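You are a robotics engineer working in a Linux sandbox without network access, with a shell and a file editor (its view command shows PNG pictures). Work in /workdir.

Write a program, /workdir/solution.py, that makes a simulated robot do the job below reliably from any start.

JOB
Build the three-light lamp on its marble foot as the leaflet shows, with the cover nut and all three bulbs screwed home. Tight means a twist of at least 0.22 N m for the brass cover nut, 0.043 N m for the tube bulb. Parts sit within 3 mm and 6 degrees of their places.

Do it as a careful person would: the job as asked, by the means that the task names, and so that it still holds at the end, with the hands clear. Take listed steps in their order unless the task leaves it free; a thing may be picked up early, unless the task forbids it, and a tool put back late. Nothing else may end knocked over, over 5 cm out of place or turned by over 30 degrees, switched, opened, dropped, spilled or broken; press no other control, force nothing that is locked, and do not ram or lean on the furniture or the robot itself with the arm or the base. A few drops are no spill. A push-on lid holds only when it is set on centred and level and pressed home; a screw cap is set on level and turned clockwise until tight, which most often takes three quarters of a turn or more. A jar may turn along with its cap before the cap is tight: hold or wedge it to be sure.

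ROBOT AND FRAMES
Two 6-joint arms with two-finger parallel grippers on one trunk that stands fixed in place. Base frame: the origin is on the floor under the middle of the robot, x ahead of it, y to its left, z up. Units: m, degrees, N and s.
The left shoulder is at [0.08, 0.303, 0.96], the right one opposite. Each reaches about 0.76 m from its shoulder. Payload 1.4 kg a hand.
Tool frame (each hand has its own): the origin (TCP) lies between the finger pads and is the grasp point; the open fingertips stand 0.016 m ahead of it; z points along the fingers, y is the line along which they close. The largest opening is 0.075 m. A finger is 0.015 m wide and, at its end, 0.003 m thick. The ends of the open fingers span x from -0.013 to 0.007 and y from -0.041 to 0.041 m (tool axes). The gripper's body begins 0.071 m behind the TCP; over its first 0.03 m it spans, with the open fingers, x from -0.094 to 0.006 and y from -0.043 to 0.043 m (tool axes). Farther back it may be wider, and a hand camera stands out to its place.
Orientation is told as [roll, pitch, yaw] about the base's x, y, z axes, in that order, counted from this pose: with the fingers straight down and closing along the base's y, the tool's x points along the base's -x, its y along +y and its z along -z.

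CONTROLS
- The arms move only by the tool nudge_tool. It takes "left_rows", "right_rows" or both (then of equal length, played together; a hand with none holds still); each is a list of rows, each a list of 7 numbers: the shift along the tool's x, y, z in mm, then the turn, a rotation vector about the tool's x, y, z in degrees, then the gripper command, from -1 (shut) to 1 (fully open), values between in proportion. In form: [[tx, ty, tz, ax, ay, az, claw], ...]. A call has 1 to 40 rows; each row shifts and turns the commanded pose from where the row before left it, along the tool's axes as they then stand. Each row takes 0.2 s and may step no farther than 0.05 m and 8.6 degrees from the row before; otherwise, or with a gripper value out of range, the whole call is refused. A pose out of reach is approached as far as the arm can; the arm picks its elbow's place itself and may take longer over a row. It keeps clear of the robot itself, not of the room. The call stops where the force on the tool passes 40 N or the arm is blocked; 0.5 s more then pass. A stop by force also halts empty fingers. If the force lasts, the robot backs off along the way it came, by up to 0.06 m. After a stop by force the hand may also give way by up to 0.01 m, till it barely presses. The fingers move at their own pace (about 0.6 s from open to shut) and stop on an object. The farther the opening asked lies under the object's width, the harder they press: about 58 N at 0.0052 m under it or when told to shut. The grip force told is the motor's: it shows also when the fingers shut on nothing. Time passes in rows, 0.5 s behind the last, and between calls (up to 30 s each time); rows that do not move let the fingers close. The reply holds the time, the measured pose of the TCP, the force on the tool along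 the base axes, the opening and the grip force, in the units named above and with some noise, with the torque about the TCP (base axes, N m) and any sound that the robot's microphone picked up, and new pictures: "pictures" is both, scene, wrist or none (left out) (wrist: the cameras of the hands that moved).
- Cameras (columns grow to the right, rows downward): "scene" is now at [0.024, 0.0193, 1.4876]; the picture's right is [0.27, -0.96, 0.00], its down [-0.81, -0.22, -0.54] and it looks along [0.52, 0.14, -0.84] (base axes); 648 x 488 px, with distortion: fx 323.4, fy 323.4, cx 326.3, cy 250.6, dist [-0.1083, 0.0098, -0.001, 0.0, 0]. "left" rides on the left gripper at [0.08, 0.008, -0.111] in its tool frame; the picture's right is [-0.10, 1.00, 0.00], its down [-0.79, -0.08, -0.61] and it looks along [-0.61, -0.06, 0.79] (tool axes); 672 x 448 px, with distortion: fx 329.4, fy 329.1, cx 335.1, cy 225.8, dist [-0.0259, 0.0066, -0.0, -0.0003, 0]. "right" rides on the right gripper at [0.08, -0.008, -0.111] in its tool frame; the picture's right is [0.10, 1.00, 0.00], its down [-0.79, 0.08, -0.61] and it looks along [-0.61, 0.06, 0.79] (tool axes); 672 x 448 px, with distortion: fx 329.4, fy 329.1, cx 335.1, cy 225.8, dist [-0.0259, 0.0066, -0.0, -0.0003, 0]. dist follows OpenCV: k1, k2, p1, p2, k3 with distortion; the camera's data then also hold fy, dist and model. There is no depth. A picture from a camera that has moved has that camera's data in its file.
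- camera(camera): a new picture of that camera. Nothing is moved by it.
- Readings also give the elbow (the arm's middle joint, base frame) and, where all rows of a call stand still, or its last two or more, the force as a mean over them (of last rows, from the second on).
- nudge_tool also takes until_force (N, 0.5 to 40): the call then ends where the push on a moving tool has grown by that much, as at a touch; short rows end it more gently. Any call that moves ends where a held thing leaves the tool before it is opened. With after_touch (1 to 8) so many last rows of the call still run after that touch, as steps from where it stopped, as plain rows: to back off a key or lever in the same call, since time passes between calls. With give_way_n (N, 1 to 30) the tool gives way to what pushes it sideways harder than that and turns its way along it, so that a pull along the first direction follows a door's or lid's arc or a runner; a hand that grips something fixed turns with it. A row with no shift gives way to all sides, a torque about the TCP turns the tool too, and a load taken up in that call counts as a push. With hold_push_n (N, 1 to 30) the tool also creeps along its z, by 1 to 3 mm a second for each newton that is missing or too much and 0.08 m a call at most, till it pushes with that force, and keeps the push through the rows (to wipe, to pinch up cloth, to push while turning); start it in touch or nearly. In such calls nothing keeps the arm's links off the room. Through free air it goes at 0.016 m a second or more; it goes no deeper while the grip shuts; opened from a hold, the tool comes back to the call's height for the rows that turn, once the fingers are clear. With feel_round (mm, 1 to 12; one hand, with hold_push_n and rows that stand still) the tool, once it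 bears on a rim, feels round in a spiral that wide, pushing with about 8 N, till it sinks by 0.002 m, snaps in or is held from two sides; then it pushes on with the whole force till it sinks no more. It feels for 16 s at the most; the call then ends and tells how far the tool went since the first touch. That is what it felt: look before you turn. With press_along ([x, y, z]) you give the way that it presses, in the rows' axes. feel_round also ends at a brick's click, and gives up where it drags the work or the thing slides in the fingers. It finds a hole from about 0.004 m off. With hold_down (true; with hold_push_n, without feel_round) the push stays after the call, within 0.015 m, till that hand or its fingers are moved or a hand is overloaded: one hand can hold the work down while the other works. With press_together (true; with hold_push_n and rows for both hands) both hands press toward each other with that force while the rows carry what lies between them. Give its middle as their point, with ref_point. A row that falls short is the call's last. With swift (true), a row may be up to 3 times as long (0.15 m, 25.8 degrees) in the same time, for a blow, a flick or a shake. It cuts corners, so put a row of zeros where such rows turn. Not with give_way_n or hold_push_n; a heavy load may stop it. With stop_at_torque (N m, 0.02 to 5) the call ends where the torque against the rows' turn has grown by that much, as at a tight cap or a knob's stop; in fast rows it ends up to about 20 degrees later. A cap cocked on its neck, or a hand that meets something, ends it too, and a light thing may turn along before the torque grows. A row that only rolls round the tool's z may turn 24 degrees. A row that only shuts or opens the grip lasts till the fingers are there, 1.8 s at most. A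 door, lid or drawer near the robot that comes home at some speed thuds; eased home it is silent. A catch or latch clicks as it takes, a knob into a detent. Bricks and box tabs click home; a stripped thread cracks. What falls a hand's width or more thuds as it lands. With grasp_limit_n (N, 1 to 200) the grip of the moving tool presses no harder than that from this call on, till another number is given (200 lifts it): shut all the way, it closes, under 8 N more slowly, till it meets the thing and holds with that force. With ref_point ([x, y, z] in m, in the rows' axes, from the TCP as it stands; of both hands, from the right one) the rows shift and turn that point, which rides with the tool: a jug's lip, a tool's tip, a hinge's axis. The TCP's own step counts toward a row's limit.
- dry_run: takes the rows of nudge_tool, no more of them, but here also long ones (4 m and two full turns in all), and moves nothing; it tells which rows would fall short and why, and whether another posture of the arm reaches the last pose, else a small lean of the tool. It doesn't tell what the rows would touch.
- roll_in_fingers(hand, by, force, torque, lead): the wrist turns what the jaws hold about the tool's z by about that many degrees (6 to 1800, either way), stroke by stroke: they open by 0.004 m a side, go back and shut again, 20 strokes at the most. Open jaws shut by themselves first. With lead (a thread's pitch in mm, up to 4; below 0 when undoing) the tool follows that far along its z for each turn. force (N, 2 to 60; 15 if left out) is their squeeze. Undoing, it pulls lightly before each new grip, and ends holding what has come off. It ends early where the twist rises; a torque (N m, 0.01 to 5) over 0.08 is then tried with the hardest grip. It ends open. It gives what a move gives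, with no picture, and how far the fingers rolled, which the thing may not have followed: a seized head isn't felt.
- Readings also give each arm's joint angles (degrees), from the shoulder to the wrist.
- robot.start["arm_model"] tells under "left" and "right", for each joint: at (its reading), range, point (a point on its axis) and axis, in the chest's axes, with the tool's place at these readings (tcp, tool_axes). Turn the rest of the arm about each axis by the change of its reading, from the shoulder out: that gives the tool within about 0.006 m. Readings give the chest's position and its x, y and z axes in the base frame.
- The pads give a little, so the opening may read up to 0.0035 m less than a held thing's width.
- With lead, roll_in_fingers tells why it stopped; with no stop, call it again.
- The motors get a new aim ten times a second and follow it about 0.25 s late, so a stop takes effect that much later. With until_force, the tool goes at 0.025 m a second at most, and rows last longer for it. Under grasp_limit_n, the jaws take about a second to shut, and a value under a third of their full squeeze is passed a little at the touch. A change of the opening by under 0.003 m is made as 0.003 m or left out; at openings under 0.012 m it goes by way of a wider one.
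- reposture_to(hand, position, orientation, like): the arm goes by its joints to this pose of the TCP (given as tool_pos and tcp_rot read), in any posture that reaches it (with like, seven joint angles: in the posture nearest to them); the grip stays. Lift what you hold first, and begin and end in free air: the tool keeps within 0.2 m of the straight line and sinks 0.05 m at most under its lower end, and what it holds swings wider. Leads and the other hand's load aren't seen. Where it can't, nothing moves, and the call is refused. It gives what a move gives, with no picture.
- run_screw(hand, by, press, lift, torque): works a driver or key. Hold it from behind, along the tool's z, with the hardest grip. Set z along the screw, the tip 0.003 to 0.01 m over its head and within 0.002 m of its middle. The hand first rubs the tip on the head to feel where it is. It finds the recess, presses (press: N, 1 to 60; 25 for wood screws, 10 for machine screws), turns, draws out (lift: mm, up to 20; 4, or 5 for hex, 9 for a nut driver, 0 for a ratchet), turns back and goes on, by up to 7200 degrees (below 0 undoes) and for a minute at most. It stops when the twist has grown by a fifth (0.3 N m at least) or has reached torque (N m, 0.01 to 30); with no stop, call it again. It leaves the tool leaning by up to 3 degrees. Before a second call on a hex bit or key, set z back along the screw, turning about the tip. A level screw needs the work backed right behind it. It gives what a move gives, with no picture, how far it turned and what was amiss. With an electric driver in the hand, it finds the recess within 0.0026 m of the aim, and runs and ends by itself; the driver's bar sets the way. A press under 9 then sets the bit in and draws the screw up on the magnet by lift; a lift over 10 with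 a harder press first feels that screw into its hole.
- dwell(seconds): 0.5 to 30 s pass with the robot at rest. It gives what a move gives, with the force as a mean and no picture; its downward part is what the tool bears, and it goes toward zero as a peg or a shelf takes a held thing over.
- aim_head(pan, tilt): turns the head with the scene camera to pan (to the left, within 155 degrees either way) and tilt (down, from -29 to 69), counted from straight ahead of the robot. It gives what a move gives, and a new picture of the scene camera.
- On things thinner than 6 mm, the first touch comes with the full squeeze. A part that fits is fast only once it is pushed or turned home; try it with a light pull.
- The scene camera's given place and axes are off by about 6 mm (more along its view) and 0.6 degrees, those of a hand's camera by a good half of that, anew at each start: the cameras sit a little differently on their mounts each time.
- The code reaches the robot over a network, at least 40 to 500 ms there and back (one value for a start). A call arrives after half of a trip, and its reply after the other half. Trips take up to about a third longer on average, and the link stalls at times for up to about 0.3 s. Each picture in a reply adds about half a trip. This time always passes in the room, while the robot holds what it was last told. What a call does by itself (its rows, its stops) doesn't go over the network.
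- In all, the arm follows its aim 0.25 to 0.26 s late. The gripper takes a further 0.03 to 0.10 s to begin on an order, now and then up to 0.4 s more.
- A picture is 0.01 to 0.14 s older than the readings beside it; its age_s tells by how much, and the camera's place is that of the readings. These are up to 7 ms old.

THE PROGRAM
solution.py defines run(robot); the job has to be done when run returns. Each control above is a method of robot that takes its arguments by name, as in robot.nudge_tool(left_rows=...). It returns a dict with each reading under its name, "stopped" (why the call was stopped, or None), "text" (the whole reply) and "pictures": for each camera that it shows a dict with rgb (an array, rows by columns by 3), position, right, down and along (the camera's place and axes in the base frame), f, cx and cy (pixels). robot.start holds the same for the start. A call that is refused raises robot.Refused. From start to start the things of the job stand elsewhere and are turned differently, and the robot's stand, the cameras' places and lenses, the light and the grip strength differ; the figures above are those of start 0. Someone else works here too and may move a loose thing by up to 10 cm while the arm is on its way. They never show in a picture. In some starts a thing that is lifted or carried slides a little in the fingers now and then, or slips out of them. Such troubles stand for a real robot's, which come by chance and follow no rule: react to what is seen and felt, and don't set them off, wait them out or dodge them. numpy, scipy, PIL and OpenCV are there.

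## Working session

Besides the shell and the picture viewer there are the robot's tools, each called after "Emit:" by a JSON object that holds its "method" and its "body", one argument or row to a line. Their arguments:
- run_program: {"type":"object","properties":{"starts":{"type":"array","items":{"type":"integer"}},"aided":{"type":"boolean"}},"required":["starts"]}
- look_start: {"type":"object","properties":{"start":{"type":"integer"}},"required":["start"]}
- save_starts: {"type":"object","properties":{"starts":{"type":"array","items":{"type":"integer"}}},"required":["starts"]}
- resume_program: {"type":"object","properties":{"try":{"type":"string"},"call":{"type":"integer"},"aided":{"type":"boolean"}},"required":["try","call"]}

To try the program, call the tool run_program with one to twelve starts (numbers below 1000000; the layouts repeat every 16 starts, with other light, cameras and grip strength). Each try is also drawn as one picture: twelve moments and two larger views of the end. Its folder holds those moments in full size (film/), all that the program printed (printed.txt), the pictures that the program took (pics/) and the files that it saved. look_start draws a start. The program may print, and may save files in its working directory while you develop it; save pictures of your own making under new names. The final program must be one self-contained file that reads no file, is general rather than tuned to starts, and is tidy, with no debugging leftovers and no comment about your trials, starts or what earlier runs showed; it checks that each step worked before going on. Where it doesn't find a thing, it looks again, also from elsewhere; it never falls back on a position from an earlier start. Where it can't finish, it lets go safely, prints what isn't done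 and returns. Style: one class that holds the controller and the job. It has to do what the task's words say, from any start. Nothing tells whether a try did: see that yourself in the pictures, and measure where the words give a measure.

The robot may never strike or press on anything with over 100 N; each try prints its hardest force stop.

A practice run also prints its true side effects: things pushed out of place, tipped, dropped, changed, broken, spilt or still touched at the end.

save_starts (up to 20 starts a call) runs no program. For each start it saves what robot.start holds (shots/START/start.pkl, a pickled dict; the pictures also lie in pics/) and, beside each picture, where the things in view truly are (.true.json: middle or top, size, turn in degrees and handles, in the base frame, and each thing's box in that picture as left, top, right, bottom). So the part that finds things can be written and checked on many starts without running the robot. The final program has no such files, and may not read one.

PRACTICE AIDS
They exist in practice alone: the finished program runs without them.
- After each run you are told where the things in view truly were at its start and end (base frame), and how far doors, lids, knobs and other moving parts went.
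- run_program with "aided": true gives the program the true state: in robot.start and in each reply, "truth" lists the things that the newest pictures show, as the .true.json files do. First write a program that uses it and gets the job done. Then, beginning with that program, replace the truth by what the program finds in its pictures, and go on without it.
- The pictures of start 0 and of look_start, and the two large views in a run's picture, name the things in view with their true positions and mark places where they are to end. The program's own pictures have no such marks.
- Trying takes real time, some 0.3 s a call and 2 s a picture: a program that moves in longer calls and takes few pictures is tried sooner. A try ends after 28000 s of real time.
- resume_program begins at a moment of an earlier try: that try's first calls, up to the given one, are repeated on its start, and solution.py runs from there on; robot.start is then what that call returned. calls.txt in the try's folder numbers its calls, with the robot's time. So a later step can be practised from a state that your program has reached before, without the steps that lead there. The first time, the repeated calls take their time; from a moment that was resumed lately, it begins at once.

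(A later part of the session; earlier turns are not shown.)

```bash
cd /workdir && cat src/c_ctl.py src/f_skill.py
```

```text
# x, y, z in m; heading and tilt in degrees
SURVEY = {
    "left": [(.25, .50, .97, 35, 5), (.33, .60, .97, 10, 15), (.36, .55, .97, -60, 10), (.24, .36, .94, -10, 20),
             (.38, .36, .96, 55, 10), (.38, .32, .95, -50, 35), (.25, .28, 1.0, -85, 0), (.26, .14, .94, -20, 20),
             (.40, .12, .97, -25, 40), (.36, .06, .96, -100, 15), (.28, .10, .98, 30, 0)],
    "right": [(.26, -.08, .97, 10, 10), (.38, -.04, .96, 80, 20), (.40, -.12, .96, 20, 40), (.36, -.14, .97, -45, 0),
              (.24, -.20, .93, 40, 20), (.26, -.28, 1.0, 85, 0), (.38, -.30, .95, 50, 35), (.24, -.33, .94, 0, 15),
              (.36, -.42, .96, 70, 10), (.30, -.48, .97, 25, 25), (.27, -.42, .98, -10, -5)]}


STEM = 3        # the stack of parts on the foot's stem; the stacks 0 to 2 stand on the arms

# in the leaflet's order: the height of each seat over its foot or arm, and how far the part is lowered onto it (mm)
SEATS = {"column": (23.6, 94.4), "hub": (81.6, 36.4), "arm": (88.6, 14.5), "nut": (103, 15), "cup": (26.3, 53.7),
         "sleeve": (29, 51), "bulb": (66.6, 13.5), "shade": (63, 61.5)}
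# how far over its seat a screwed part meets its thread, and how near its seat it is seen when home (mm);
# the squeeze (N), press (mm) and twist (N m) that tighten it; how far the fingers slip round it, if it gives no stop
THREADS = {"nut": Record(start=7.7, home=1.4, squeeze=35, press=12, twist=0.3, slip=np.inf),
           "bulb": Record(start=6, home=1.7, squeeze=11, press=3, twist=0.13, slip=400 * DEG)}
HANGING = turned(np.eye(4), (0, 3 * DEG, 0), (-EYE, 0, 0))      # how an arm hangs till the nut holds it
LIMIT = 8       # setbacks in a row after which the job is given up
SHAKE = np.array([0.8, 0.7, 0.8, 1.3, 1.5, 1.5]) * DEG      # more than friction holds each joint back


def stacks_of(kind):
    return range(3) if COUNTS[kind] == 3 else [STEM]


def seat_on(foot, kind, stack):
    """The pose of a part when it is home, on a foot that stands there."""
    if stack != STEM:
        foot = foot @ upright(0, 0, 0, stack * 120 * DEG) @ pose((PIN + EYE, 0, SEATS["arm"][0] * MM))
    return foot if kind in ("foot", "arm") else foot @ pose(SEATS[kind][0] * MM * UP)


def mouth_of(kind):
    """The point of a part that goes onto its seat first."""
    return np.array([-EYE * (kind == "arm"), 0, 0])


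def first_perch(kind):
    """How a part rests over its seat when it has just been put on."""
    return HANGING if kind == "arm" else pose(THREADS[kind].start * MM * UP) if kind in THREADS else np.eye(4)


def lamp_at(foot, before=None):
    """The shapes and poses of the lamp's parts, up to a kind."""
    kinds = takewhile(lambda kind: kind != before, ["foot", *SEATS])
    return [(SHAPES[kind], seat_on(foot, kind, stack)) for kind in kinds for stack in stacks_of(kind)]


def station(x, y, z, heading, tilt):
    return tool_pose(np.array([x, y, z]), heading * DEG, tilt * DEG)


def eased(count):
    """Shares of a way that starts and ends gently."""
    share = np.arange(1, count + 1) / count
    return share - 0.4 * np.sin(2 * np.pi * share) / (2 * np.pi)


class Setback(Exception):
    """A step didn't work as planned."""


class LampBuilder:
    """The controller and the job."""

    def __init__(self, robot):
        self.robot, self.reply = robot, robot.start
        self.errors = {hand: np.zeros(len(MOUNT_DOUBT)) for hand in HANDS}
        self.level = np.eye(4)
        self.aim = {hand: self.read_pose(hand) for hand in HANDS}
        self.opening = {hand: WIDE for hand in HANDS}
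        self.parts, self.traces, self.site = [], [], None
        self.setbacks = 0
        self.dice = np.random.default_rng(0)

    # ------------------------------------------------------------ readings and moves

    def read_pose(self, hand):
        T = pose(self.reply[f"{hand}_tool_pos"])
        T[:3, :3] = Rotation.from_euler("xyz", self.reply[f"{hand}_tcp_rot"], degrees=True).as_matrix()
        return T @ FINGERS_DOWN

    def joints(self, hand):
        return np.delete(self.reply[f"{hand}_joint angles"], 2) * DEG

    def width(self, hand):
        return self.reply[f"{hand}_gripper_width"]

    def correction(self, hand, q):
        return self.level @ corrected(hand, q, self.errors[hand])

    def tool(self, hand):
        """Where the tool truly is."""
        return self.correction(hand, self.joints(hand)) @ self.read_pose(hand)

    def goal(self, hand):
        """Where the tool truly comes to rest if nothing is in its way."""
        return self.correction(hand, inverse(hand, self.aim[hand])[0]) @ self.aim[hand]

    def in_motor_terms(self, hand, T):
        read = T
        for _ in range(3):
            read = inv(self.correction(hand, inverse(hand, read)[0])) @ T
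        return read

    def rebase(self, hand, share=1.0):
        """Counts further moves from where the tool rests, or from part way there, which makes up for friction and load."""
        self.aim[hand] = between(self.aim[hand], self.read_pose(hand), share)

    def play(self, moves, pictures="none", **options):
        """Takes each hand through its poses, one a row; a number among them is a new opening. False if cut short."""
        rows, stride = {hand: [] for hand in moves}, 2.5 if options.get("swift") else 1
        for hand, poses in moves.items():
            for T in poses:
                if np.isscalar(T):
                    self.opening[hand], target = T, self.aim[hand]
                else:
                    target = self.in_motor_terms(hand, T)
                step = inv(self.aim[hand]) @ target
                shift, turn = step[:3, 3] / MM, turn_between(np.eye(4), step)
                count = int(max(norm(shift) / 48, norm(turn) / (8.4 * DEG)) / stride) + 1
                rows[hand] += [np.r_[shift @ pose(turn=turn * k / count)[:3, :3] / count, turn / DEG / count,
                                     min(2 * self.opening[hand] / WIDE - 1, 1)].round(4).tolist() for k in range(count)]
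                self.aim[hand] = target
        total = max(map(len, rows.values()))
        for hand in rows:
            rows[hand] += [[0.0] * 6 + rows[hand][-1][6:]] * (total - len(rows[hand]))
        for first in range(0, total, 40):
            self.reply = self.robot.nudge_tool(**{f"{hand}_rows": rows[hand][first:first + 40] for hand in rows},
                                               pictures=pictures if first + 40 >= total else "none", **options)
            self.heard()  #D
            for part in self.parts:
                if part.hand:
                    part.T = self.tool(part.hand) @ inv(part.hold)
            if self.reply["stopped"] or any("out of reach" in key for key in self.reply):
                for hand in rows:
                    self.rebase(hand)
                    if "left the tool" in str(self.reply["stopped"]) and self.held(hand):
                        self.lose(self.held(hand), "slipped out of the fingers")
                return False
        return True

    def line(self, start, end, step):
        """Poses along a straight move."""
        rows = max(norm((end - start)[:3, 3]) / step, norm(turn_between(start, end)) / (8 * DEG), 0.1)
        return [between(start, end, share) for share in eased(int(np.ceil(1.4 * rows)))]

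    def swing(self, hand, start, end):
        """Poses along a move in which all joints turn evenly."""
        a, b = inverse(hand, start)[0], inverse(hand, end)[0]
        way = forward(hand, np.linspace(a, b, 9))[0]
        count = 1.4 * 8 * max(max(norm(B[:3, 3] - A[:3, 3]) / 0.045, norm(turn_between(A, B)) / (8 * DEG))
                              for A, B in zip(way, way[1:]))
        return list(forward(hand, a + eased(int(count) + 1)[:, None] * (b - a))[0])

    def glide(self, hand, *stations, step=0.03, rest=0, **options):
        """Straight moves from station to station."""
        poses = [self.goal(hand)]
        for T in stations:
            poses += self.line(poses[-1], T, step)
        return self.play({hand: poses[1:] + poses[-1:] * rest}, **options)

    def grip(self, hand, opening, newtons=200):
        self.play({hand: [opening]}, grasp_limit_n=newtons)
        self.rebase(hand)
        return self.width(hand)

    def travel(self, hand, end, opening=None, **options):
        """Takes a hand to a pose by a free way. Its fingers narrow as it sets out, but widen only on arrival."""
        opening = opening or self.opening[hand]
        self.opening[hand] = min(opening, self.opening[hand])
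        poses = [self.goal(hand)]
        for T in self.plan_route(hand, poses[0], end):
            poses += self.swing(hand, poses[-1], T)
        through = self.play({hand: poses[1:] + [opening]}, **options)
        self.check_grip(hand)
        if not through:
            reached = norm((poses - self.tool(hand))[:, :3, 3]).argmin()
            self.play({hand: poses[reached::-1][:6]})
            raise Setback(f"the {hand} hand was stopped on its way")

    def park(self, hand):
        home = station(0.25, 0.35 * SIDE[hand], 0.98, 0, 10)
        if norm(self.goal(hand)[:3, 3] - home[:3, 3]) > 0.02:
            self.travel(hand, home, None if self.held(hand) else WIDE)

    def shake(self, hand, T):
        """Poses of a dying shake of all joints about T, which leaves none held back by friction but hardly moves the tool."""
        q = inverse(hand, T)[0]
        ways = SHAKE * (2 * np.indices([2] * 6).reshape(6, -1).T - 1)
        way = ways[norm((forward(hand, q + ways)[0] - T)[:, :3, 3] * (1, 1, 2)).argmin()]
        return list(forward(hand, q + np.outer([1, -0.85, 0.7, -0.55, 0.4, -0.25, 0.1, 0], way))[0])

    def settle(self, hand, T):
        """Brings the tool to rest at T. A small miss is half chance, so only half of it is made up for."""
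        for _ in range(4):
            if not self.play({hand: self.line(self.goal(hand), T, 0.01) + self.shake(hand, T)}):
                raise Setback(f"the {hand} hand was stopped")
            miss = self.tool(hand)[:3, 3] - T[:3, 3]
            self.say("settle", hand, miss / MM, turn_between(T, self.tool(hand)) / DEG)  #D
            miss = max(norm(miss * (1, 1, 0.4)), 0.08 * norm(turn_between(T, self.tool(hand))))
            self.rebase(hand, np.interp(miss, (2 * MM, 8 * MM), (0.5, 1)))
            if miss < 1.6 * MM:
                break

    # ------------------------------------------------------------ keeping track of things

    def lamp(self, but=None):
        return [part for part in self.parts if part.stack is not None and part is not but]

    def stacked(self, stack, but=None):
        return [part for part in self.lamp(but) if part.stack == stack]

    def mounted(self, kind, stack):
        return next((part for part in self.stacked(stack) if part.kind == kind), None)

    def seat(self, kind, stack):
        return seat_on(self.site, kind, stack)

    def move_lamp(self, move):
        self.site, nut = move @ self.site, self.mounted("nut", STEM)
        for part in self.lamp():
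            if nut and part.kind == "arm":      # the nut's last turn lifts the arms
                part.perch = between(np.eye(4), HANGING, 0 if nut.tight else np.clip(nut.perch[2, 3] / (1.3 * MM) - 0.5, 0, 1))
            part.T = self.seat(part.kind, part.stack) @ part.perch

    def fit_parts(self, views, parts, free, start=np.eye(4)):
        """The move that lays some of the lamp's parts on what the views show."""
        shape = joined([(SHAPES[part.kind], part.T) for part in parts])
        others = [(SHAPES[part.kind], (np.eye(4) if part.stack is None else start) @ part.T)
                  for part in self.parts if not any(part is member for member in parts)]
        found = search(views, shape, start, free, others)
        self.show(views, shape, found, others, f"parts{len(parts)}")  #D
        return found

    def follow_lamp(self, views, but=None):
        """Finds where the lamp now stands: work on it may have shifted or turned it."""
        self.move_lamp(upright(*self.site[:2, 3], TABLE, yaw_of(self.site)) @ inv(self.site))
        parts, middle = self.lamp(but), self.site[:3, 3]
        keyed, tries = any(part.kind in SYMMETRY for part in parts), []
        free = freedom(middle, np.diag([3, 3, 1.5]) * MM, [2 * keyed * DEG * UP])
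        for view, yaw in [(view, 0) for view in views] + [(views[-1], yaw) for yaw in range(-60, 60, 8) if keyed]:
            tries.append(self.fit_parts([view], parts, free, turned(np.eye(4), yaw * DEG * UP, middle)))
            if not yaw and tries[-1].share > 0.45 and tries[-1].length > 150:
                break
        found = max(tries, key=lambda found: found.share * min(found.length, 150))
        self.say("lamp", (carry(found.T, middle) - middle) / MM, yaw_of(found.T) / DEG, found.share, len(tries))  #D
        if found.share < 0.33:
            self.lose(self.mounted("foot", STEM), "isn't where it was")
        self.move_lamp(found.T)

    def fit_stack(self, view, stack, but=None, shifts=np.diag([2, 2, 1.2]) * MM):
        parts = self.stacked(stack, but)
        keyed = any(part.kind in SYMMETRY for part in parts)
        return self.fit_parts([view], parts, freedom(self.seat("foot", stack)[:3, 3], shifts, np.diag([0.6, 0.6, 1.5 * keyed]) * DEG))

    def fit_held(self, views, part, slack=1.0, move=np.eye(4)):
        tool, T = self.tool(part.hand), move @ part.T
        axes = slack * tool[:3, :3].T
        turns = list(axes * np.array([[1.2], [3], [1.2]]) * DEG) + [3 * DEG * T[:3, 2]] * (part.kind in SYMMETRY)
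        free = freedom(tool[:3, 3], axes * np.array([[2], [0.8], [2]]) * MM, turns)
        found = search(views, SHAPES[part.kind], T, free, self.shapes(part))
        self.show(views, SHAPES[part.kind], found, self.shapes(part), f"held {part.kind}")  #D
        return found

    def fit_near(self, view, parts, move, point):
        """Makes a move of some parts exact round a point."""
        shape = joined([(SHAPES[part.kind], move @ part.T) for part in parts], point, 0.034)
        found = fit([view], shape, np.eye(4), freedom(point, 0.5 * MM * np.eye(3), 0.5 * DEG * np.eye(3)), self.shapes(*parts), reach=1.6)
        shape.corners = shape.spots  #D
        self.show([view], shape, found, self.shapes(*parts), "near")  #D
        return found.T @ move

    def note_hold(self, part, T):
        self.say("hold moved", part.kind, (inv(self.tool(part.hand)) @ T)[:3, 3] / MM - inv(part.hold)[:3, 3] / MM,  #D
                 turn_between(part.T, T) @ self.tool(part.hand)[:3, :3] / DEG)  #D
        part.T, part.hold = T, inv(T) @ self.tool(part.hand)

    def look_across(self, part):
        """The empty hand's view of a held part, set so that it shows the part where the holding hand has it."""
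        view, shape = self.look(OTHER[part.hand]), SHAPES[part.kind]
        middle = carry(part.T, shape.middle)
        across = linalg.null_space([middle - view.T[:3, 3]]).T
        found = search([view], shape, part.T, freedom(middle, 3 * MM * across, 0.7 * DEG * np.eye(3)), self.shapes(part))
        self.show([view], shape, found, self.shapes(part), "across")  #D
        return self.placed(view, shifted(view.T, middle - carry(found.T, shape.middle))) if found.share > 0.35 else view

    def sight(self, part, stack, view, doubt):
        """Places the lamp by how a view shows it under a held part, which tells little along the line of sight.

        Takes and returns the covariance of the lamp's place."""
        mouth, shifts = mouth_of(part.kind), np.linalg.cholesky(doubt + MM ** 2 * np.eye(3)).T
        below, held = self.fit_stack(view, stack, shifts=shifts), self.fit_held([view], part)
        if min(below.share, held.share) < 0.35 or min(below.length, held.length) < 100:
            return doubt
        point, at = carry(part.T, mouth), carry(held.T, mouth)
        stand = self.fit_near(view, self.stacked(stack), below.T, at - 0.01 * UP)
        seen = carry(inv(stand) @ self.fit_near(view, [part], held.T @ inv(part.T), at + 0.005 * UP) @ part.T, mouth)
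        free = np.vstack([below.free, held.free])
        free = np.vstack([free[:, :3] + np.cross(free[:, 3:], point), 7 * MM * unit(point - view.T[:3, 3]), 0.2 * MM * np.eye(3)])
        gain = doubt @ np.linalg.inv(doubt + free.T @ free)
        self.move_lamp(pose(gain @ (point - seen)))
        self.say("sight", view.hand, (point - seen) / MM, gain @ (point - seen) / MM, np.sqrt(np.linalg.eigvalsh((doubt - gain @ doubt)[:2, :2])) / MM)  #D
        return doubt - gain @ doubt

    def held(self, hand):
        return next((part for part in self.parts if part.hand == hand), None)

    def lose(self, part, why):
        """Strikes a thing off the list, to be looked for."""
        self.strike_off(part)
        self.traces.append(part.T[:3, 3])
        raise Setback(f"the {part.kind} {why}")

    def check_grip(self, hand):
        if (part := self.held(hand)) and self.width(hand) < min(0.6 * part.width, part.width - 5 * MM):
            self.lose(part, "slipped out of the fingers")

    def check_hold(self, part, view):
        """Finds how a thing now sits in the fingers. The hold is firm if it is seen about where it was taken."""
        self.check_grip(part.hand)
        tool, needed = self.tool(part.hand), 0.39 if part.kind == "bulb" else 0.5
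        fits = [self.fit_held([view], part)]
        if fits[0].share < 0.55:
            fits.append(self.fit_held([view], part, 3))
        if likeliest(fits).share < needed:
            down = tool[:3, 1] * tool[2, 1] - UP
            fits += [self.fit_held([view], part, 2, turned(pose(slide * MM * down), swing * DEG * tool[:3, 1], tool[:3, 3]))
                     for slide in (0, 12, 24) for swing in (0, -20, 20)]
        if (found := likeliest(fits)).share > 0.35:
            self.note_hold(part, found.T)
        part.firm = found.share > needed and norm((part.hold - HOLDS[part.kind].T[part.hold_index])[:3, 3]) < 14 * MM

    def check_firm(self, part, view):
        self.check_hold(part, view)
        if not part.firm:
            raise Setback(f"the {part.kind} has shifted in the fingers")

    def check_resting(self, part, view):
        """Finds how a thing now rests where it was last seen."""
        others = self.shapes(part)
        found = locate([view], part.kind, part.T, 3 * MM, others, any_yaw=part.kind == "bulb")
        self.show([view], SHAPES[part.kind], found, others, f"rest {part.kind}")  #D
        self.say("rests", part.kind, (found.T - part.T)[:3, 3] / MM)  #D
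        if found.share < 0.42:
            self.lose(part, "isn't where it was")
        turn, part.T = norm(turn_between(part.T, found.T)), found.T
        if turn > 30 * DEG:
            raise Setback(f"the {part.kind} lies otherwise than was thought")

    def fit_seated(self, part, views, lean=0.0):
        """A mounted part's pose over its seat, by the view that shows it best."""
        tries = []
        for view in views:
            below = self.fit_stack(view, STEM if part.kind == "arm" else part.stack, but=part).T
            others = [(SHAPES[other.kind], below @ other.T) for other in self.lamp(part)]
            free = freedom(carry(below @ part.T, mouth_of(part.kind)), np.diag([1.5, 1.5, 2.5 + 15 * lean]) * MM,
                           np.diag([lean, lean, 2 * DEG * (part.kind in SYMMETRY)]))
            found = search([view], SHAPES[part.kind], below @ part.T, free, others)
            self.show([view], SHAPES[part.kind], found, others, "seated")  #D
            found.T = inv(below @ self.seat(part.kind, part.stack)) @ found.T
            self.say("seated", found.T[:3, 3] / MM, lean_of(found.T) / DEG, found.share, round(found.length))  #D
            tries.append(found)
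        return max(tries, key=lambda found: found.share * min(found.length, 300) ** 0.5)

    def check_seat(self, part, views):
        """Makes sure that a part sits where it was put. Returns how far a screwed part has still to go."""
        self.follow_lamp(views, but=part)
        found = self.fit_seated(part, views)
        if found.share < 0.45:
            found = max(found, self.fit_seated(part, views, 10 * DEG), key=lambda found: found.share)
        if found.share < 0.35:
            self.lose(part, "isn't on its seat")
        height = found.T[2, 3]
        if height - first_perch(part.kind)[2, 3] > 4.5 * MM or lean_of(found.T) > 8 * DEG:
            part.T, part.stack = self.seat(part.kind, part.stack) @ found.T, None
            raise Setback(f"the {part.kind} isn't down on its seat")
        if part.kind in THREADS:
            part.perch = pose(height * UP)
        return height

    def add_mounted(self, kind, stack):
        """Looks whether a lost part has come down on its seat."""
        part = Record(kind=kind, hand=None, stack=stack, cleared=True, tight=kind not in THREADS, perch=first_perch(kind))
        part.T = self.seat(kind, stack) @ part.perch
        if views := self.look_at(carry(part.T, SHAPES[kind].middle), 25 * DEG, 0.2, 2):
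            self.follow_lamp(views)
            part.T = self.seat(kind, stack) @ part.perch
            if any((found := self.fit_seated(part, views, lean)).share > 0.55 and found.length > 100 for lean in (0, 10 * DEG)):
                self.parts.append(part)
                self.check_seat(part, views)

    def look_at(self, point, rise, distance, looks):
        """Views of a point from several sides, by the hands that are empty."""
        views, bearings = [], []
        for _ in range(looks):
            plans = {hand: self.plan_view(hand, point, rise, distance, bearings) for hand in HANDS if not self.held(hand)}
            hand = min(plans, key=lambda hand: plans[hand].cost + 4 * (point[1] * SIDE[hand] < 0))
            if np.isfinite(plans[hand].cost):
                bearings.append(plans[hand].bearing)
                with suppress(Setback):
                    self.travel(hand, plans[hand].T, WIDE, pictures="wrist")
                    views.append(self.view(hand))
        return views

    def seek(self, kinds):
        """Looks for what is missing, till those kinds are found: where it was last, on its seat, then all over the table."""
        near = [np.r_[trace[:2], TABLE] for trace in self.traces]
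        spots = [np.array([x, y, TABLE]) for y in np.arange(-0.4, 0.8, 0.16) for x in (0.28, 0.46)]
        views, self.traces = [], []
        for points, looks in ((near, 3), (spots, 1)):
            views += [view for point in points for view in self.look_at(point, 45 * DEG, 0.27, looks)]
            if not views:
                continue
            distance = np.min([norm(MAP - point[:2]) for point in points], 0)
            self.refit(views, distance < 0.13)
            self.add_missing(views, self.region & (distance < 0.22), all_rests)
            if points is near and self.mounted("foot", STEM):
                kind, stack = self.open_places()[0]
                if kind in self.missing() and not self.mounted(kind, stack):
                    self.add_mounted(kind, stack)
            self.add_missing(views, self.region & (distance < 0.22), leaning_rests)
            self.refit(views, distance < 0.13, lean=6 * DEG)
            self.map_clutter()
            if not self.missing().keys() & kinds:
                return
        raise Setback(f"can't find {', '.join(self.missing())}")
```

```bash
cd /workdir && cat src/e_plan.py src/d_look.py
```

```text
    # ------------------------------------------------------------ planning

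    def room(self, hand=None, but=(), more=()):
        """What a hand has to keep clear of: things, clutter and, if the hand is named, the other arm.

        After setbacks, it may pass closer."""
        things = self.shapes(*but, *[part for part in self.parts if part.hand and part.hand == hand]) + list(more)
        points = np.vstack([self.clutter] + [carry(T, shape.skin) for shape, T in things])
        balls = []
        if hand:
            middles, radii = padded(*arm_balls(OTHER[hand], self.tool(OTHER[hand])[None], self.width(OTHER[hand])))
            radii[radii > 0.013] += 8 * MM
            balls = list(zip(middles[0], radii))
        return Record(tree=cKDTree(points, balanced_tree=False), balls=balls, slack=min(self.setbacks, 4) * MM)

    def strain(self, hand, tools):
        """The cost of standing near the ends of the joints, with a stretched elbow, or swung in close before the body."""
        errors = self.errors[hand]
        q, room = inverse(hand, shifted(inv(self.level) @ tools, -errors[13:16]), errors[:6])
        excess = [(18 * DEG - room) / 8, (62 * DEG - q[..., 2]) / 15, (np.abs(q[..., 0]) - 72 * DEG) / 12]
        return np.where(room > 4 * DEG, ((np.maximum(excess, 0) / DEG) ** 2).sum(0), np.inf)

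    def reach_cost(self, hand, tools, opening, rise):
        """The cost of holding at tool poses, drawing back from them and rising from them."""
        cost = np.full(len(tools), np.inf)
        k = from_above(tools, opening)
        stations = [tools[k], tools[k] @ pose((0, 0, -BACK)), shifted(tools[k], rise * UP)]
        cost[k] = (np.max([self.strain(hand, T) for T in stations], 0)
                   + ((np.arccos(np.minimum(-tools[k, 2, 2], 1)) - 20 * DEG) / (25 * DEG)) ** 2 + (np.abs(tools[k, 2, 1]) / 0.25) ** 2)
        return cost

    def room_cost(self, hand, tools, opening, rise, room):
        stations = [tools @ pose((0, 0, -share * BACK)) for share in (0, 0.3, 1)]
        stations += [shifted(tools, share * rise * UP) for share in (0.4, 1)]
        return crowding(np.min([hand_gaps(room, hand, T, opening) for T in stations], 0))

    def hold_costs(self, hand, kind, T, rise, room, building=False):
        """The cost of each of a thing's holds where it rests at T."""
        holds = HOLDS[kind]
        tools = T @ holds.T
        cost = self.reach_cost(hand, tools, holds.opening, rise) + holds.doubt
        cost[(cost > 12) | ~holds.clear | (building & ~holds.builds)] = np.inf
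        if len(k := np.flatnonzero(np.isfinite(cost))):
            cost[k] += self.room_cost(hand, tools[k], holds.opening[k], rise, room)
        return cost + self.setbacks * self.dice.random(holds.family.max() + 1)[holds.family]

    def bare_room(self, things):
        """For each cell of the map, how far the table is bare round it."""
        covered = np.any([footprint(*thing) for thing in things], 0)
        return np.minimum(distance_to(~self.free) + 5 * MM, distance_to(covered))

    def free_spots(self, kind, rest, count, keep_off):
        """Poses, at random, at which a thing could rest on bare table with room round it, and their costs."""
        room = self.bare_room(keep_off)
        cells = np.argwhere(room > 0.02)
        spots = MAP[tuple(cells[self.dice.integers(len(cells), size=count)].T)]
        poses = pose(np.c_[spots, 0 * spots[:, 0]], np.outer(self.dice.uniform(0, 2 * np.pi, count), UP)) @ rest
        gap = room[cells_at(carry(poses, thinned(SHAPES[kind].corners, 15 * MM)))].min(1)
        return poses, np.where(gap > 0.015, (np.maximum(0.04 - gap, 0) / 0.015) ** 2, np.inf)

    def free_holes(self, block, count):
        """Poses, at random, at which a bulb could stand in the block, and their costs."""
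        poses = block.T @ pose(np.outer(self.dice.choice(HOLES, count) * MM, (1, 0, 0)) + 4 * MM * UP)
        taken = np.any([norm((poses - bulb.T)[:, :3, 3]) < 0.01 for bulb in self.loose("bulb")], 0)
        return poses @ SPINS[self.dice.integers(36, size=count)], np.where(taken, np.inf, 0)

    def draw(self, costs, count):
        odds = np.exp((costs.min() - costs) / 1.5)
        return self.dice.choice(len(costs), count, p=odds / odds.sum())

    def plan_relay(self, part, giver, starts, taker, ends, rest, count=30000):
        """The best way to set a thing down on the table, so that it can be taken on from there."""
        holds, ghosts = HOLDS[part.kind], lamp_at(self.site)
        if part.kind == "bulb" and part.hand and holds.builds[part.hold_index] and self.loose("block"):
            poses, cost = self.free_holes(self.loose("block")[0], count)
        else:
            poses, cost = self.free_spots(part.kind, rest, count, self.shapes(part) + ghosts)
        i, j = self.draw(starts.costs, count), self.draw(ends + 99 * ~from_above(poses[0] @ holds.T, holds.opening), count)
        take = poses @ holds.T[j]
        if part.kind != "arm" and poses[0, 2, 2] < 0.9:       # lying, and rolled so that the hand is on top
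            rolls = self.dice.normal(0, 15 * DEG, count) - np.arctan2(starts.T[i, 1, 2], starts.T[i, 0, 2])
            poses = poses @ pose(turn=np.outer(rolls, UP))
        give = poses @ starts.T[i]
        cost += starts.costs[i] + ends[j] + 2 * norm(poses[:, :2, 3] - part.T[:2, 3])
        k = np.isfinite(cost)
        cost[k] += (self.reach_cost(giver, give[k], starts.opening[i[k]], BACK)
                    + self.reach_cost(taker, take[k], holds.opening[j[k]], BACK))
        now, later = self.room(but=[part]), self.room(but=[part], more=ghosts)
        k, total = cheapest(cost, lambda k: self.room_cost(giver, give[k], starts.opening[i[k]], BACK, now)
                            + self.room_cost(taker, take[k], holds.opening[j[k]], BACK, later))
        return Record(way="table", hand=giver, cost=total + 4, **{} if k is None else dict(hold=i[k], T=poses[k]))

    def plan_handover(self, part, giver, starts, ends, count=40000):
        """The best way to pass a thing to the other hand in the air, low over bare table."""
        holds, taker, dice = HOLDS[part.kind], OTHER[giver], self.dice
        i, j = self.draw(starts.costs, count), self.draw(ends, count)
        at = dice.uniform((0.24, -0.25, 0.84), (0.5, 0.25, 1.08), (count, 3))
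        take = tool_pose(at, dice.uniform(-130, 30, count) * DEG * SIDE[taker], dice.uniform(0, 100, count) * DEG)
        take = take @ pose(turn=np.outer(dice.normal(0, 25 * DEG, count), UP))
        poses = take @ inv(holds.T)[j]
        give = poses @ starts.T[i]
        cost = starts.costs[i] + ends[j] + 10 * (at[:, 2] - 0.84) + 2 * (1 + take[:, 2, 2]) ** 2
        cost += (np.maximum(0.06 - self.bare_room(self.shapes(part))[cells_at(at)], 0) / 0.04) ** 2 + 3 * ~self.free[cells_at(at)]
        cost += np.where((give[:, :3, 2] * take[:, :3, 2]).sum(1) < 0.4, 0, np.inf)
        for hand, tools in ((giver, give), (taker, take)):
            for back in (0, BACK):
                k = np.isfinite(cost)
                cost[k] += self.strain(hand, tools[k] @ pose((0, 0, -back))) / 2
        room = self.room(but=[part])

        def further(k):
            ways = []
            for hand, tools, shut, wide in ((giver, give[k], starts.width[i[k]], starts.opening[i[k]]),
                                            (taker, take[k], holds.width[j[k]], holds.opening[j[k]])):
                stages = [(0, shut), (0, (shut + wide) / 2), *[(back, wide) for back in (0, 0.012, 0.03, BACK)]]
                ways.append([padded(*arm_balls(hand, tools @ pose((0, 0, -back)), opening)) for back, opening in stages])
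            pairs = [(ways[0][0], arm) for arm in ways[1]] + [(arm, ways[1][0]) for arm in ways[0][1:]]
            apart = np.min([(norm(a[:, :, None] - b[:, None]) - ra[:, None] - rb).min((1, 2)) for (a, ra), (b, rb) in pairs], 0)
            clear = np.min([np.minimum(gaps(room, a, r), (a[..., 2] - r).min(1) - TABLE) for a, r in ways[0][2:] + ways[1][2:]], 0)
            return crowding(apart) + crowding(clear - 0.005)

        k, total = cheapest(cost, further)
        return Record(way="air", hand=giver, cost=total + 4,
                      **{} if k is None else dict(hold=i[k], T=poses[k], next_hold=j[k]))

    def start_holds(self, part):
        """For each hand that could take a thing, or has it: the holds to start from."""
        holds, starts = HOLDS[part.kind], {}
        if part.hand:
            k = np.array([part.hold_index])
            return {part.hand: Record(T=part.hold[None], costs=np.zeros(1), width=holds.width[k], opening=holds.opening[k], index=k)}
        room = self.room(but=[part])
        for hand in HANDS:
            costs = self.hold_costs(hand, part.kind, part.T, BACK, room)
            if len(k := np.flatnonzero(np.isfinite(costs))):
                starts[hand] = Record(T=holds.T[k], costs=costs[k], width=holds.width[k], opening=holds.opening[k], index=k)
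        return starts

    def end_holds(self, part, seat):
        """For each hand that reaches a seat: what each hold costs there."""
        holds, room, ends = HOLDS[part.kind], self.room(but=[part]), {}
        for hand in HANDS:
            costs = self.hold_costs(hand, part.kind, seat, SEATS[part.kind][1] * MM + 0.03, room, building=True)
            costs += 12 * max(SIDE[OTHER[hand]] * seat[1, 0] * (part.kind == "arm"), 0) ** 2     # it would block the other's view
            best = np.full(holds.family.max() + 1, np.inf)
            np.minimum.at(best, holds.family, costs)
            if np.isfinite(best).any():
                ends[hand] = best[holds.family]
        return ends

    def plan_relays(self, part, starts, ends):
        """Ways to stand a thing on the table or, failing that, to lay it so that it can be stood up from there."""
        holds, (usual, *fallen) = HOLDS[part.kind], all_rests(part.kind)
        if part.kind == "bulb":
            ends = dict.fromkeys(HANDS, np.where(holds.passes | holds.builds, 5.0, np.inf))
        legs = [self.plan_relay(part, giver, starts[giver], taker, ends[taker], usual) for giver in starts for taker in ends]
        if not any(np.isfinite(leg.cost) for leg in legs):
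            ends = np.where(holds.clear & from_above(usual @ holds.T, holds.opening) & (np.abs(holds.tilt - 30 * DEG) < 31 * DEG),
                            8 + holds.doubt, np.inf)
            legs = [self.plan_relay(part, giver, starts[giver], taker, ends, rest)
                    for giver in starts for taker in HANDS for rest in fallen if rest[2, 2] > -0.9]
        return legs

    def best_leg(self, legs, starts):
        leg = min(legs, key=lambda leg: leg.cost, default=Record(cost=np.inf))
        if np.isfinite(leg.cost):
            leg.hold = starts[leg.hand].index[leg.hold]
        return leg

    def best_turn(self, part, seat):
        """The turn on its seat, among those that a held part's shape allows, at which the hand has it easiest; its cost."""
        turns, rise = SPINS[::{"arm": 36, "hub": 12}.get(part.kind, 1)], SEATS[part.kind][1] * MM + 0.03
        tools, opening = seat @ turns @ part.hold, np.full(len(turns), HOLDS[part.kind].opening[part.hold_index])
        room = self.room(but=[part])
        k, cost = cheapest(self.reach_cost(part.hand, tools, opening, rise),
                           lambda k: self.room_cost(part.hand, tools[k], opening[k], rise, room))
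        return turns[k or 0], cost

    def plan_move(self, part, seat, ends, detours):
        """The first leg of the best way to bring a thing to its seat."""
        starts, legs = self.start_holds(part), []
        for hand in HANDS if not part.hand or part.firm else ():
            if hand in starts and hand in ends:
                costs = starts[hand].costs + ends[hand][starts[hand].index]
                if part.hand:
                    costs[0] = self.best_turn(part, seat)[1] / 2 if HOLDS[part.kind].builds[part.hold_index] else np.inf
                legs.append(Record(way="direct", hand=hand, cost=costs.min(), hold=costs.argmin()))
            if detours and hand in starts and OTHER[hand] in ends and part.T[2, 2] < 0.9:
                legs.append(self.plan_handover(part, hand, starts[hand], ends[OTHER[hand]]))
        if detours and min([leg.cost for leg in legs] + [np.inf]) > 6 + 3 * (part.kind == "bulb"):
            legs += self.plan_relays(part, starts, ends)
        return self.best_leg(legs, starts)

    def plan_route(self, hand, start, end):
        """Stations between which the hand can swing, with what it holds, clear of everything."""
        room, opening = self.room(hand), self.opening[hand] or self.width(hand)
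        load = [carry(inv(part.hold), thinned(SHAPES[part.kind].skin, 0.012)) for part in self.parts if part.hand == hand]

        def gap(tools):
            found = [hand_gaps(room, hand, tools, opening), finger_height(tools, opening)]
            for points in load:
                points = carry(tools, points)
                found += [gaps(room, points, 2 * MM), points[..., 2].min(1) - TABLE]
            return np.min(found, 0)

        ends = inverse(hand, np.array([start, end]))[0]
        end_gaps = gap(np.array([start, end]))
        for margin, count, spread in ((0.028, 40, 0.1), (0.016, 80, 0.14), (0.006, 120, 0.14), (0.004, 300, 0.1)):
            stations = forward(hand, ends[0] + self.dice.uniform(-0.3, 1.3, (count, 1)).clip(0, 1) * (ends[1] - ends[0]))[0]
            stations = shifted(stations, self.dice.normal(0, spread / 2, (count, 3)) * (1, 1, 0)
                               + np.outer(self.dice.uniform(0, 1.5 * spread, count), UP))
            stations = stations @ pose(turn=np.outer(self.dice.uniform(0, 3 * spread, count), (0, -1, 0)))
            over_table = distance_to(~self.free)[cells_at(stations[:, :3, 3])] > (margin if load and margin > 0.01 else -1)
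            stations = stations[np.isfinite(self.strain(hand, stations)) & over_table]
            stations = np.array([start, end, *stations[gap(stations) > margin]] if len(stations) else [start, end])
            q = inverse(hand, stations)[0]
            lengths = norm((q[:, None] - q) * (0.4, 0.35, 0.3, 0.2, 0.15, 0.08)) + 0.03
            checked = set()
            for _ in range(150):
                before = sparse.csgraph.dijkstra(lengths, indices=1, return_predecessors=True)[1]
                path = [0]
                while path[-1] > 1 or len(path) == 1:
                    path.append(before[path[-1]])
                if path[-1] < 0:
                    break
                for a, b in set(zip(path, path[1:])) - checked:
                    tools = forward(hand, np.linspace(q[a], q[b], int(lengths[a, b] / 0.012) + 2))[0]
                    need = end_gaps[:, None] - 2 * MM + 0.25 * norm(tools[:, :3, 3] - stations[:2, None, :3, 3])
                    if (gap(tools) < np.minimum(need.min(0), margin)).any():
                        lengths[a, b] = lengths[b, a] = 0
                        break
                    checked.add((a, b))
                else:
                    return list(stations[path[1:]])
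        raise Setback(f"no free way for the {hand} hand")

    def plan_site(self):
        """The pose of the foot, turned as the hub is to be, at which both hands reach the lamp best."""
        foot, holds = self.loose("foot")[0], HOLDS["bulb"]
        tools, reaches = holds.T[holds.builds], np.arange(0.15, 0.72, 0.02)
        spots = np.vstack([foot.T[:2, 3], np.mgrid[0.34:0.47:0.01, -0.08:0.19:0.01].reshape(2, -1).T])
        spot, yaw = (a.ravel() for a in np.mgrid[:len(spots), 0:120:10])
        sites = pose(np.c_[spots[spot], np.full(len(spot), TABLE)], np.outer(yaw * DEG, UP))
        axes = np.stack([seat_on(sites, "arm", stack)[:, :2, 3] for stack in range(3)] + [spots[spot]], 1)
        cost = 2.0 * (spot > 0)
        for hand in HANDS:
            way = np.array([0.8, -0.6 * SIDE[hand], 0])
            ease = [self.reach_cost(hand, shifted(tools, shoulder(hand) + reach * way - 0.075 * UP), 0.04 + 0 * tools[:, 0, 0],
                                    0.08).min() for reach in reaches]
            cost += 2 * np.interp(norm(axes - shoulder(hand)[:2]), reaches, np.minimum(ease, 4)).sum(1)
        cells = cells_at(axes)
        edge = distance_to(~self.free | footprint(SHAPES["block"], self.loose("block")[0].T) if self.loose("block") else ~self.free)
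        cost += np.where((edge[cells][:, STEM] > 0.07) | (spot == 0), 0, np.inf)
        cost += ((np.maximum(0.07 - cKDTree(self.clutter[self.clutter[:, 2] > TABLE + 0.06, :2]).query(axes)[0], 0) / 0.02) ** 2).sum(1)
        for part in self.parts:
            if part.kind in SEATS:
                gap = distance_to(footprint(SHAPES[part.kind], part.T))[cells]
                late = part.kind not in ("column", "hub")
                cost += 1.5 * ((gap[:, STEM] < 0.08) & (spot > 0) | late & (gap.min(1) < 0.04))
        self.say("site", sites[cost.argmin()][:2, 3], yaw[cost.argmin()], cost.min(), cost[spot == 0].min())  #D
        return sites[cost.argmin()]

    def in_the_way(self, part):
        """Whether a loose part stands where the foot is to go, or couldn't be taken once the lamp has grown."""
        foot = self.loose("foot")[0]
        gap = norm(carry(part.T, SHAPES[part.kind].spots)[:, :2] - self.site[:2, 3]).min()
        if gap > 0.22:
            return False
        if gap < 0.078 and norm(foot.T[:3, 3] - self.site[:3, 3]) > 0.012:
            return True
        kinds = [*SEATS, None]
        lamp = lamp_at(self.site, kinds[kinds.index(part.kind) + (COUNTS[part.kind] > 1)])
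        earlier = [other for other in self.parts if other.kind in kinds[:kinds.index(part.kind)]]
        room = self.room(but=[part, foot, *earlier], more=lamp)
        return min(self.hold_costs(hand, part.kind, part.T, BACK, room, part.kind != "bulb").min() for hand in HANDS) > 4

    def plan_view(self, hand, point, rise, distance, bearings, subjects=(), busy=(), count=6000):
        """A pose from which a hand's camera sees a point, from about that far and that steeply, and across the bearings."""
        dice = self.dice
        bearing, rises = dice.uniform(-np.pi, np.pi, count), rise + dice.uniform(-12, 35, count) * DEG
        distances = distance + 0.24 * dice.random(count) ** 1.5
        eyes = point + distances[:, None] * np.c_[-np.cos(rises) * np.cos(bearing), -np.cos(rises) * np.sin(bearing), np.sin(rises)]
        aside, below = dice.uniform(-25, 25, count) * DEG, dice.uniform(16, 32, count) * DEG
        tools = tool_pose(eyes, bearing + aside, np.pi / 2 - rises - below) @ pose(-CAMERA)
        cost = (self.strain(hand, tools) + ((distances - distance) / 0.07) ** 2 + ((rises - rise) / (20 * DEG)) ** 2
                + sum(6 * np.cos(bearing - other) ** 2 for other in bearings) + (aside / (30 * DEG)) ** 2)
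        room = self.room(hand)
        for T in busy:
            middles, radii = padded(*arm_balls(OTHER[hand], T[None], WIDE), 0.025)
            room.balls += list(zip(middles[0], radii))
        things = self.shapes(*subjects) + hand_shapes(self.tool(OTHER[hand]), self.width(OTHER[hand]))
        probes = point + np.array([(x, y, z) for x, y in ((16, 0), (-16, 0), (0, 16), (0, -16)) for z in (-20, -5, 15)]) * MM

        def further(k):
            cost = crowding(hand_gaps(room, hand, tools[k], WIDE) - 0.012)
            return [c + 16 * hidden(eyes[n], probes, things).mean() if c < 6 else np.inf for n, c in zip(k, cost)]

        k, total = cheapest(cost, further, 3000)
        self.say("view", hand, total, None if k is None else (bearing[k] / DEG, rises[k] / DEG, distances[k] * 100))  #D
        return Record(cost=total, **{} if k is None else dict(T=tools[k], bearing=bearing[k]))

    def plan_strokes(self, part):
        """The hand, the first hold and the angle of the best stroke that turns a part clockwise."""
        holds, room, strokes = HOLDS[part.kind], self.room(but=[part]), []
        middle = shifted(self.seat(part.kind, part.stack), THREADS[part.kind].start / 2 * MM * UP)
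        for hand in HANDS:
            costs = self.hold_costs(hand, part.kind, middle, 0.02, room, building=True) + (holds.tilt / (25 * DEG)) ** 2
            worst = costs = costs.reshape(-1, 36)
            for steps in range(1, 17):
                worst = np.maximum(worst, np.roll(costs, steps, 1))
                if steps >= 4:
                    strokes.append((worst.min() + 70 / steps, hand, worst.argmin(), steps))
        cost, hand, index, steps = min(strokes)
        self.say("strokes", hand, cost, holds.tilt[index] / DEG, steps)  #D
        if not np.isfinite(cost):
            raise Setback(f"no room to turn the {part.kind}")
        return hand, holds.T[index], steps * 10 * DEG

    # ------------------------------------------------------------ looking

    def view(self, hand):
        picture = self.reply["pictures"][hand]
        view = Record(hand=hand, rgb=picture["rgb"], given=camera_pose(picture), dist=np.array(picture["dist"], float),
                      K=np.array([[picture["f"], 0, picture["cx"]], [0, picture["fy"], picture["cy"]], [0, 0, 1]]),
                      q=self.joints(hand), read=self.read_pose(hand), widths={h: self.width(h) for h in HANDS},
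                      readings={h: (self.joints(h), self.read_pose(h)) for h in HANDS})
        return prepare(self.placed(view))

    def look(self, hand):
        self.reply = {**self.reply, "pictures": self.robot.camera(camera=hand)["pictures"]}
        return self.view(hand)

    def placed(self, view, T=None):
        """Sets where a view's camera and the hands were."""
        tools = {hand: self.correction(hand, q) @ read for hand, (q, read) in view.readings.items()}
        tool = tools[view.hand]
        view.T = seated(tool @ inv(view.read) @ view.given, tool, self.errors[view.hand][6:12])
        if T is not None:
            tools[view.hand], view.T = T @ inv(view.T) @ tool, T
        view.hands = [shape for hand in HANDS for shape in hand_shapes(tools[hand], view.widths[hand])]
        view.open = 1 - painted(view, view.hands)
        return view

    def look_round(self):
        """Takes both cameras over the empty-handed round of stations."""
        views = []
        for stations in zip(*SURVEY.values()):
            ways = {hand: self.swing(hand, self.goal(hand), station(*s)) for hand, s in zip(SURVEY, stations)}
            self.play({hand: way + way[-1:] * 2 for hand, way in ways.items()}, pictures="wrist")
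            views += [self.view(hand) for hand in HANDS]
        return views

    def shapes(self, *but):
        return [(SHAPES[part.kind], part.T) for part in self.parts if not any(part is b for b in but)]

    def loose(self, kind):
        return [part for part in self.parts if part.kind == kind and part.stack is None]

    def missing(self):
        counts = {kind: count - sum(part.kind == kind for part in self.parts) for kind, count in COUNTS.items()}
        return {kind: count for kind, count in counts.items() if count}

    def add_missing(self, views, region, rests):
        """Finds what it can of the missing things. One find may lead to the next, as from the block to a bulb in it."""
        while self.missing() and (things := find_things(views, self.bare, region, self.missing(), self.shapes(), rests)):
            self.parts += [Record(kind=thing.kind, T=thing.T, hand=None, stack=None, cleared=False) for thing in things]
            self.say('found', [(t.kind, round(t.share, 2), round(lean_of(t.T) / DEG)) for t in things if len(things) < 5], self.missing())  #D

    def strike_off(self, part):
        self.parts = [other for other in self.parts if other is not part]

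    def refit(self, views, region, lift=1.5 * MM, lean=0.0):
        """Fits the things that rest in a region anew, and strikes off those that the views show to be gone.

        Returns those that it kept, but in doubt."""
        doubted = []
        for part in self.parts:
            if part.stack is None and not part.hand and region[cells_at(part.T[:3, 3])]:
                others = self.shapes(part)
                seen = best_views(views, SHAPES[part.kind], part.T, 4, others)
                found = locate(seen, part.kind, part.T, 2 * MM, others, lift, any_yaw=part.kind == "bulb")
                if lean and found.share < 0.6:
                    leaning = locate(seen, part.kind, found.T, 2 * MM, others, 3 * MM, lean=lean)
                    found = leaning if leaning.share > max(found.share + 0.08, 0.5) else found
                self.say("refit", part.kind, found.share, round(found.length), (found.T - part.T)[:3, 3] / MM)  #D
                if found.length > 150 and found.share > 0.4:
                    part.T = found.T
                    doubted += [part] * (found.share < 0.52)
                elif found.length > 150:
                    self.strike_off(part)
        return doubted

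    def survey(self):
        """Learns the arms' errors, finds the things, and maps the table."""
        views = self.look_round()
        self.errors = bundle_adjust(views)
        self.map_table(views)

    def map_table(self, views):
        self.bare = {hand: table_hue([view for view in views if view.hand == hand]) for hand in HANDS}
        self.region = work_region(bare_table(views, self.bare))
        self.add_missing(views, self.region, usual_rests)
        self.refit(views, self.region, 3 * MM)
        self.level = levelling(self.parts)
        for view in views:
            self.placed(view, self.level @ view.T)
        for part in self.parts:
            part.T = grounded(part.kind, shifted(part.T, carry(self.level, part.T[:3, 3]) - part.T[:3, 3]))
        doubted = self.refit(views, self.region, MM)
        self.add_missing(views, self.region, usual_rests)
        self.top = self.free = bare_table(views, self.bare)
        self.map_clutter()
        self.traces = [part.T[:3, 3] for part in doubted]
        for part in doubted:
            self.strike_off(part)

    def map_clutter(self):
        """What is neither bare table nor one of the job's things is taken for an obstacle."""
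        free = self.free | (distance_to(np.any([footprint(*thing) for thing in self.shapes()], 0)) < 0.012)
        holes = ndimage.label(~free)[0]
        self.free = free | (np.bincount(holes.ravel()) < 100)[holes]
        self.clutter = clutter(self.free, self.top)
```

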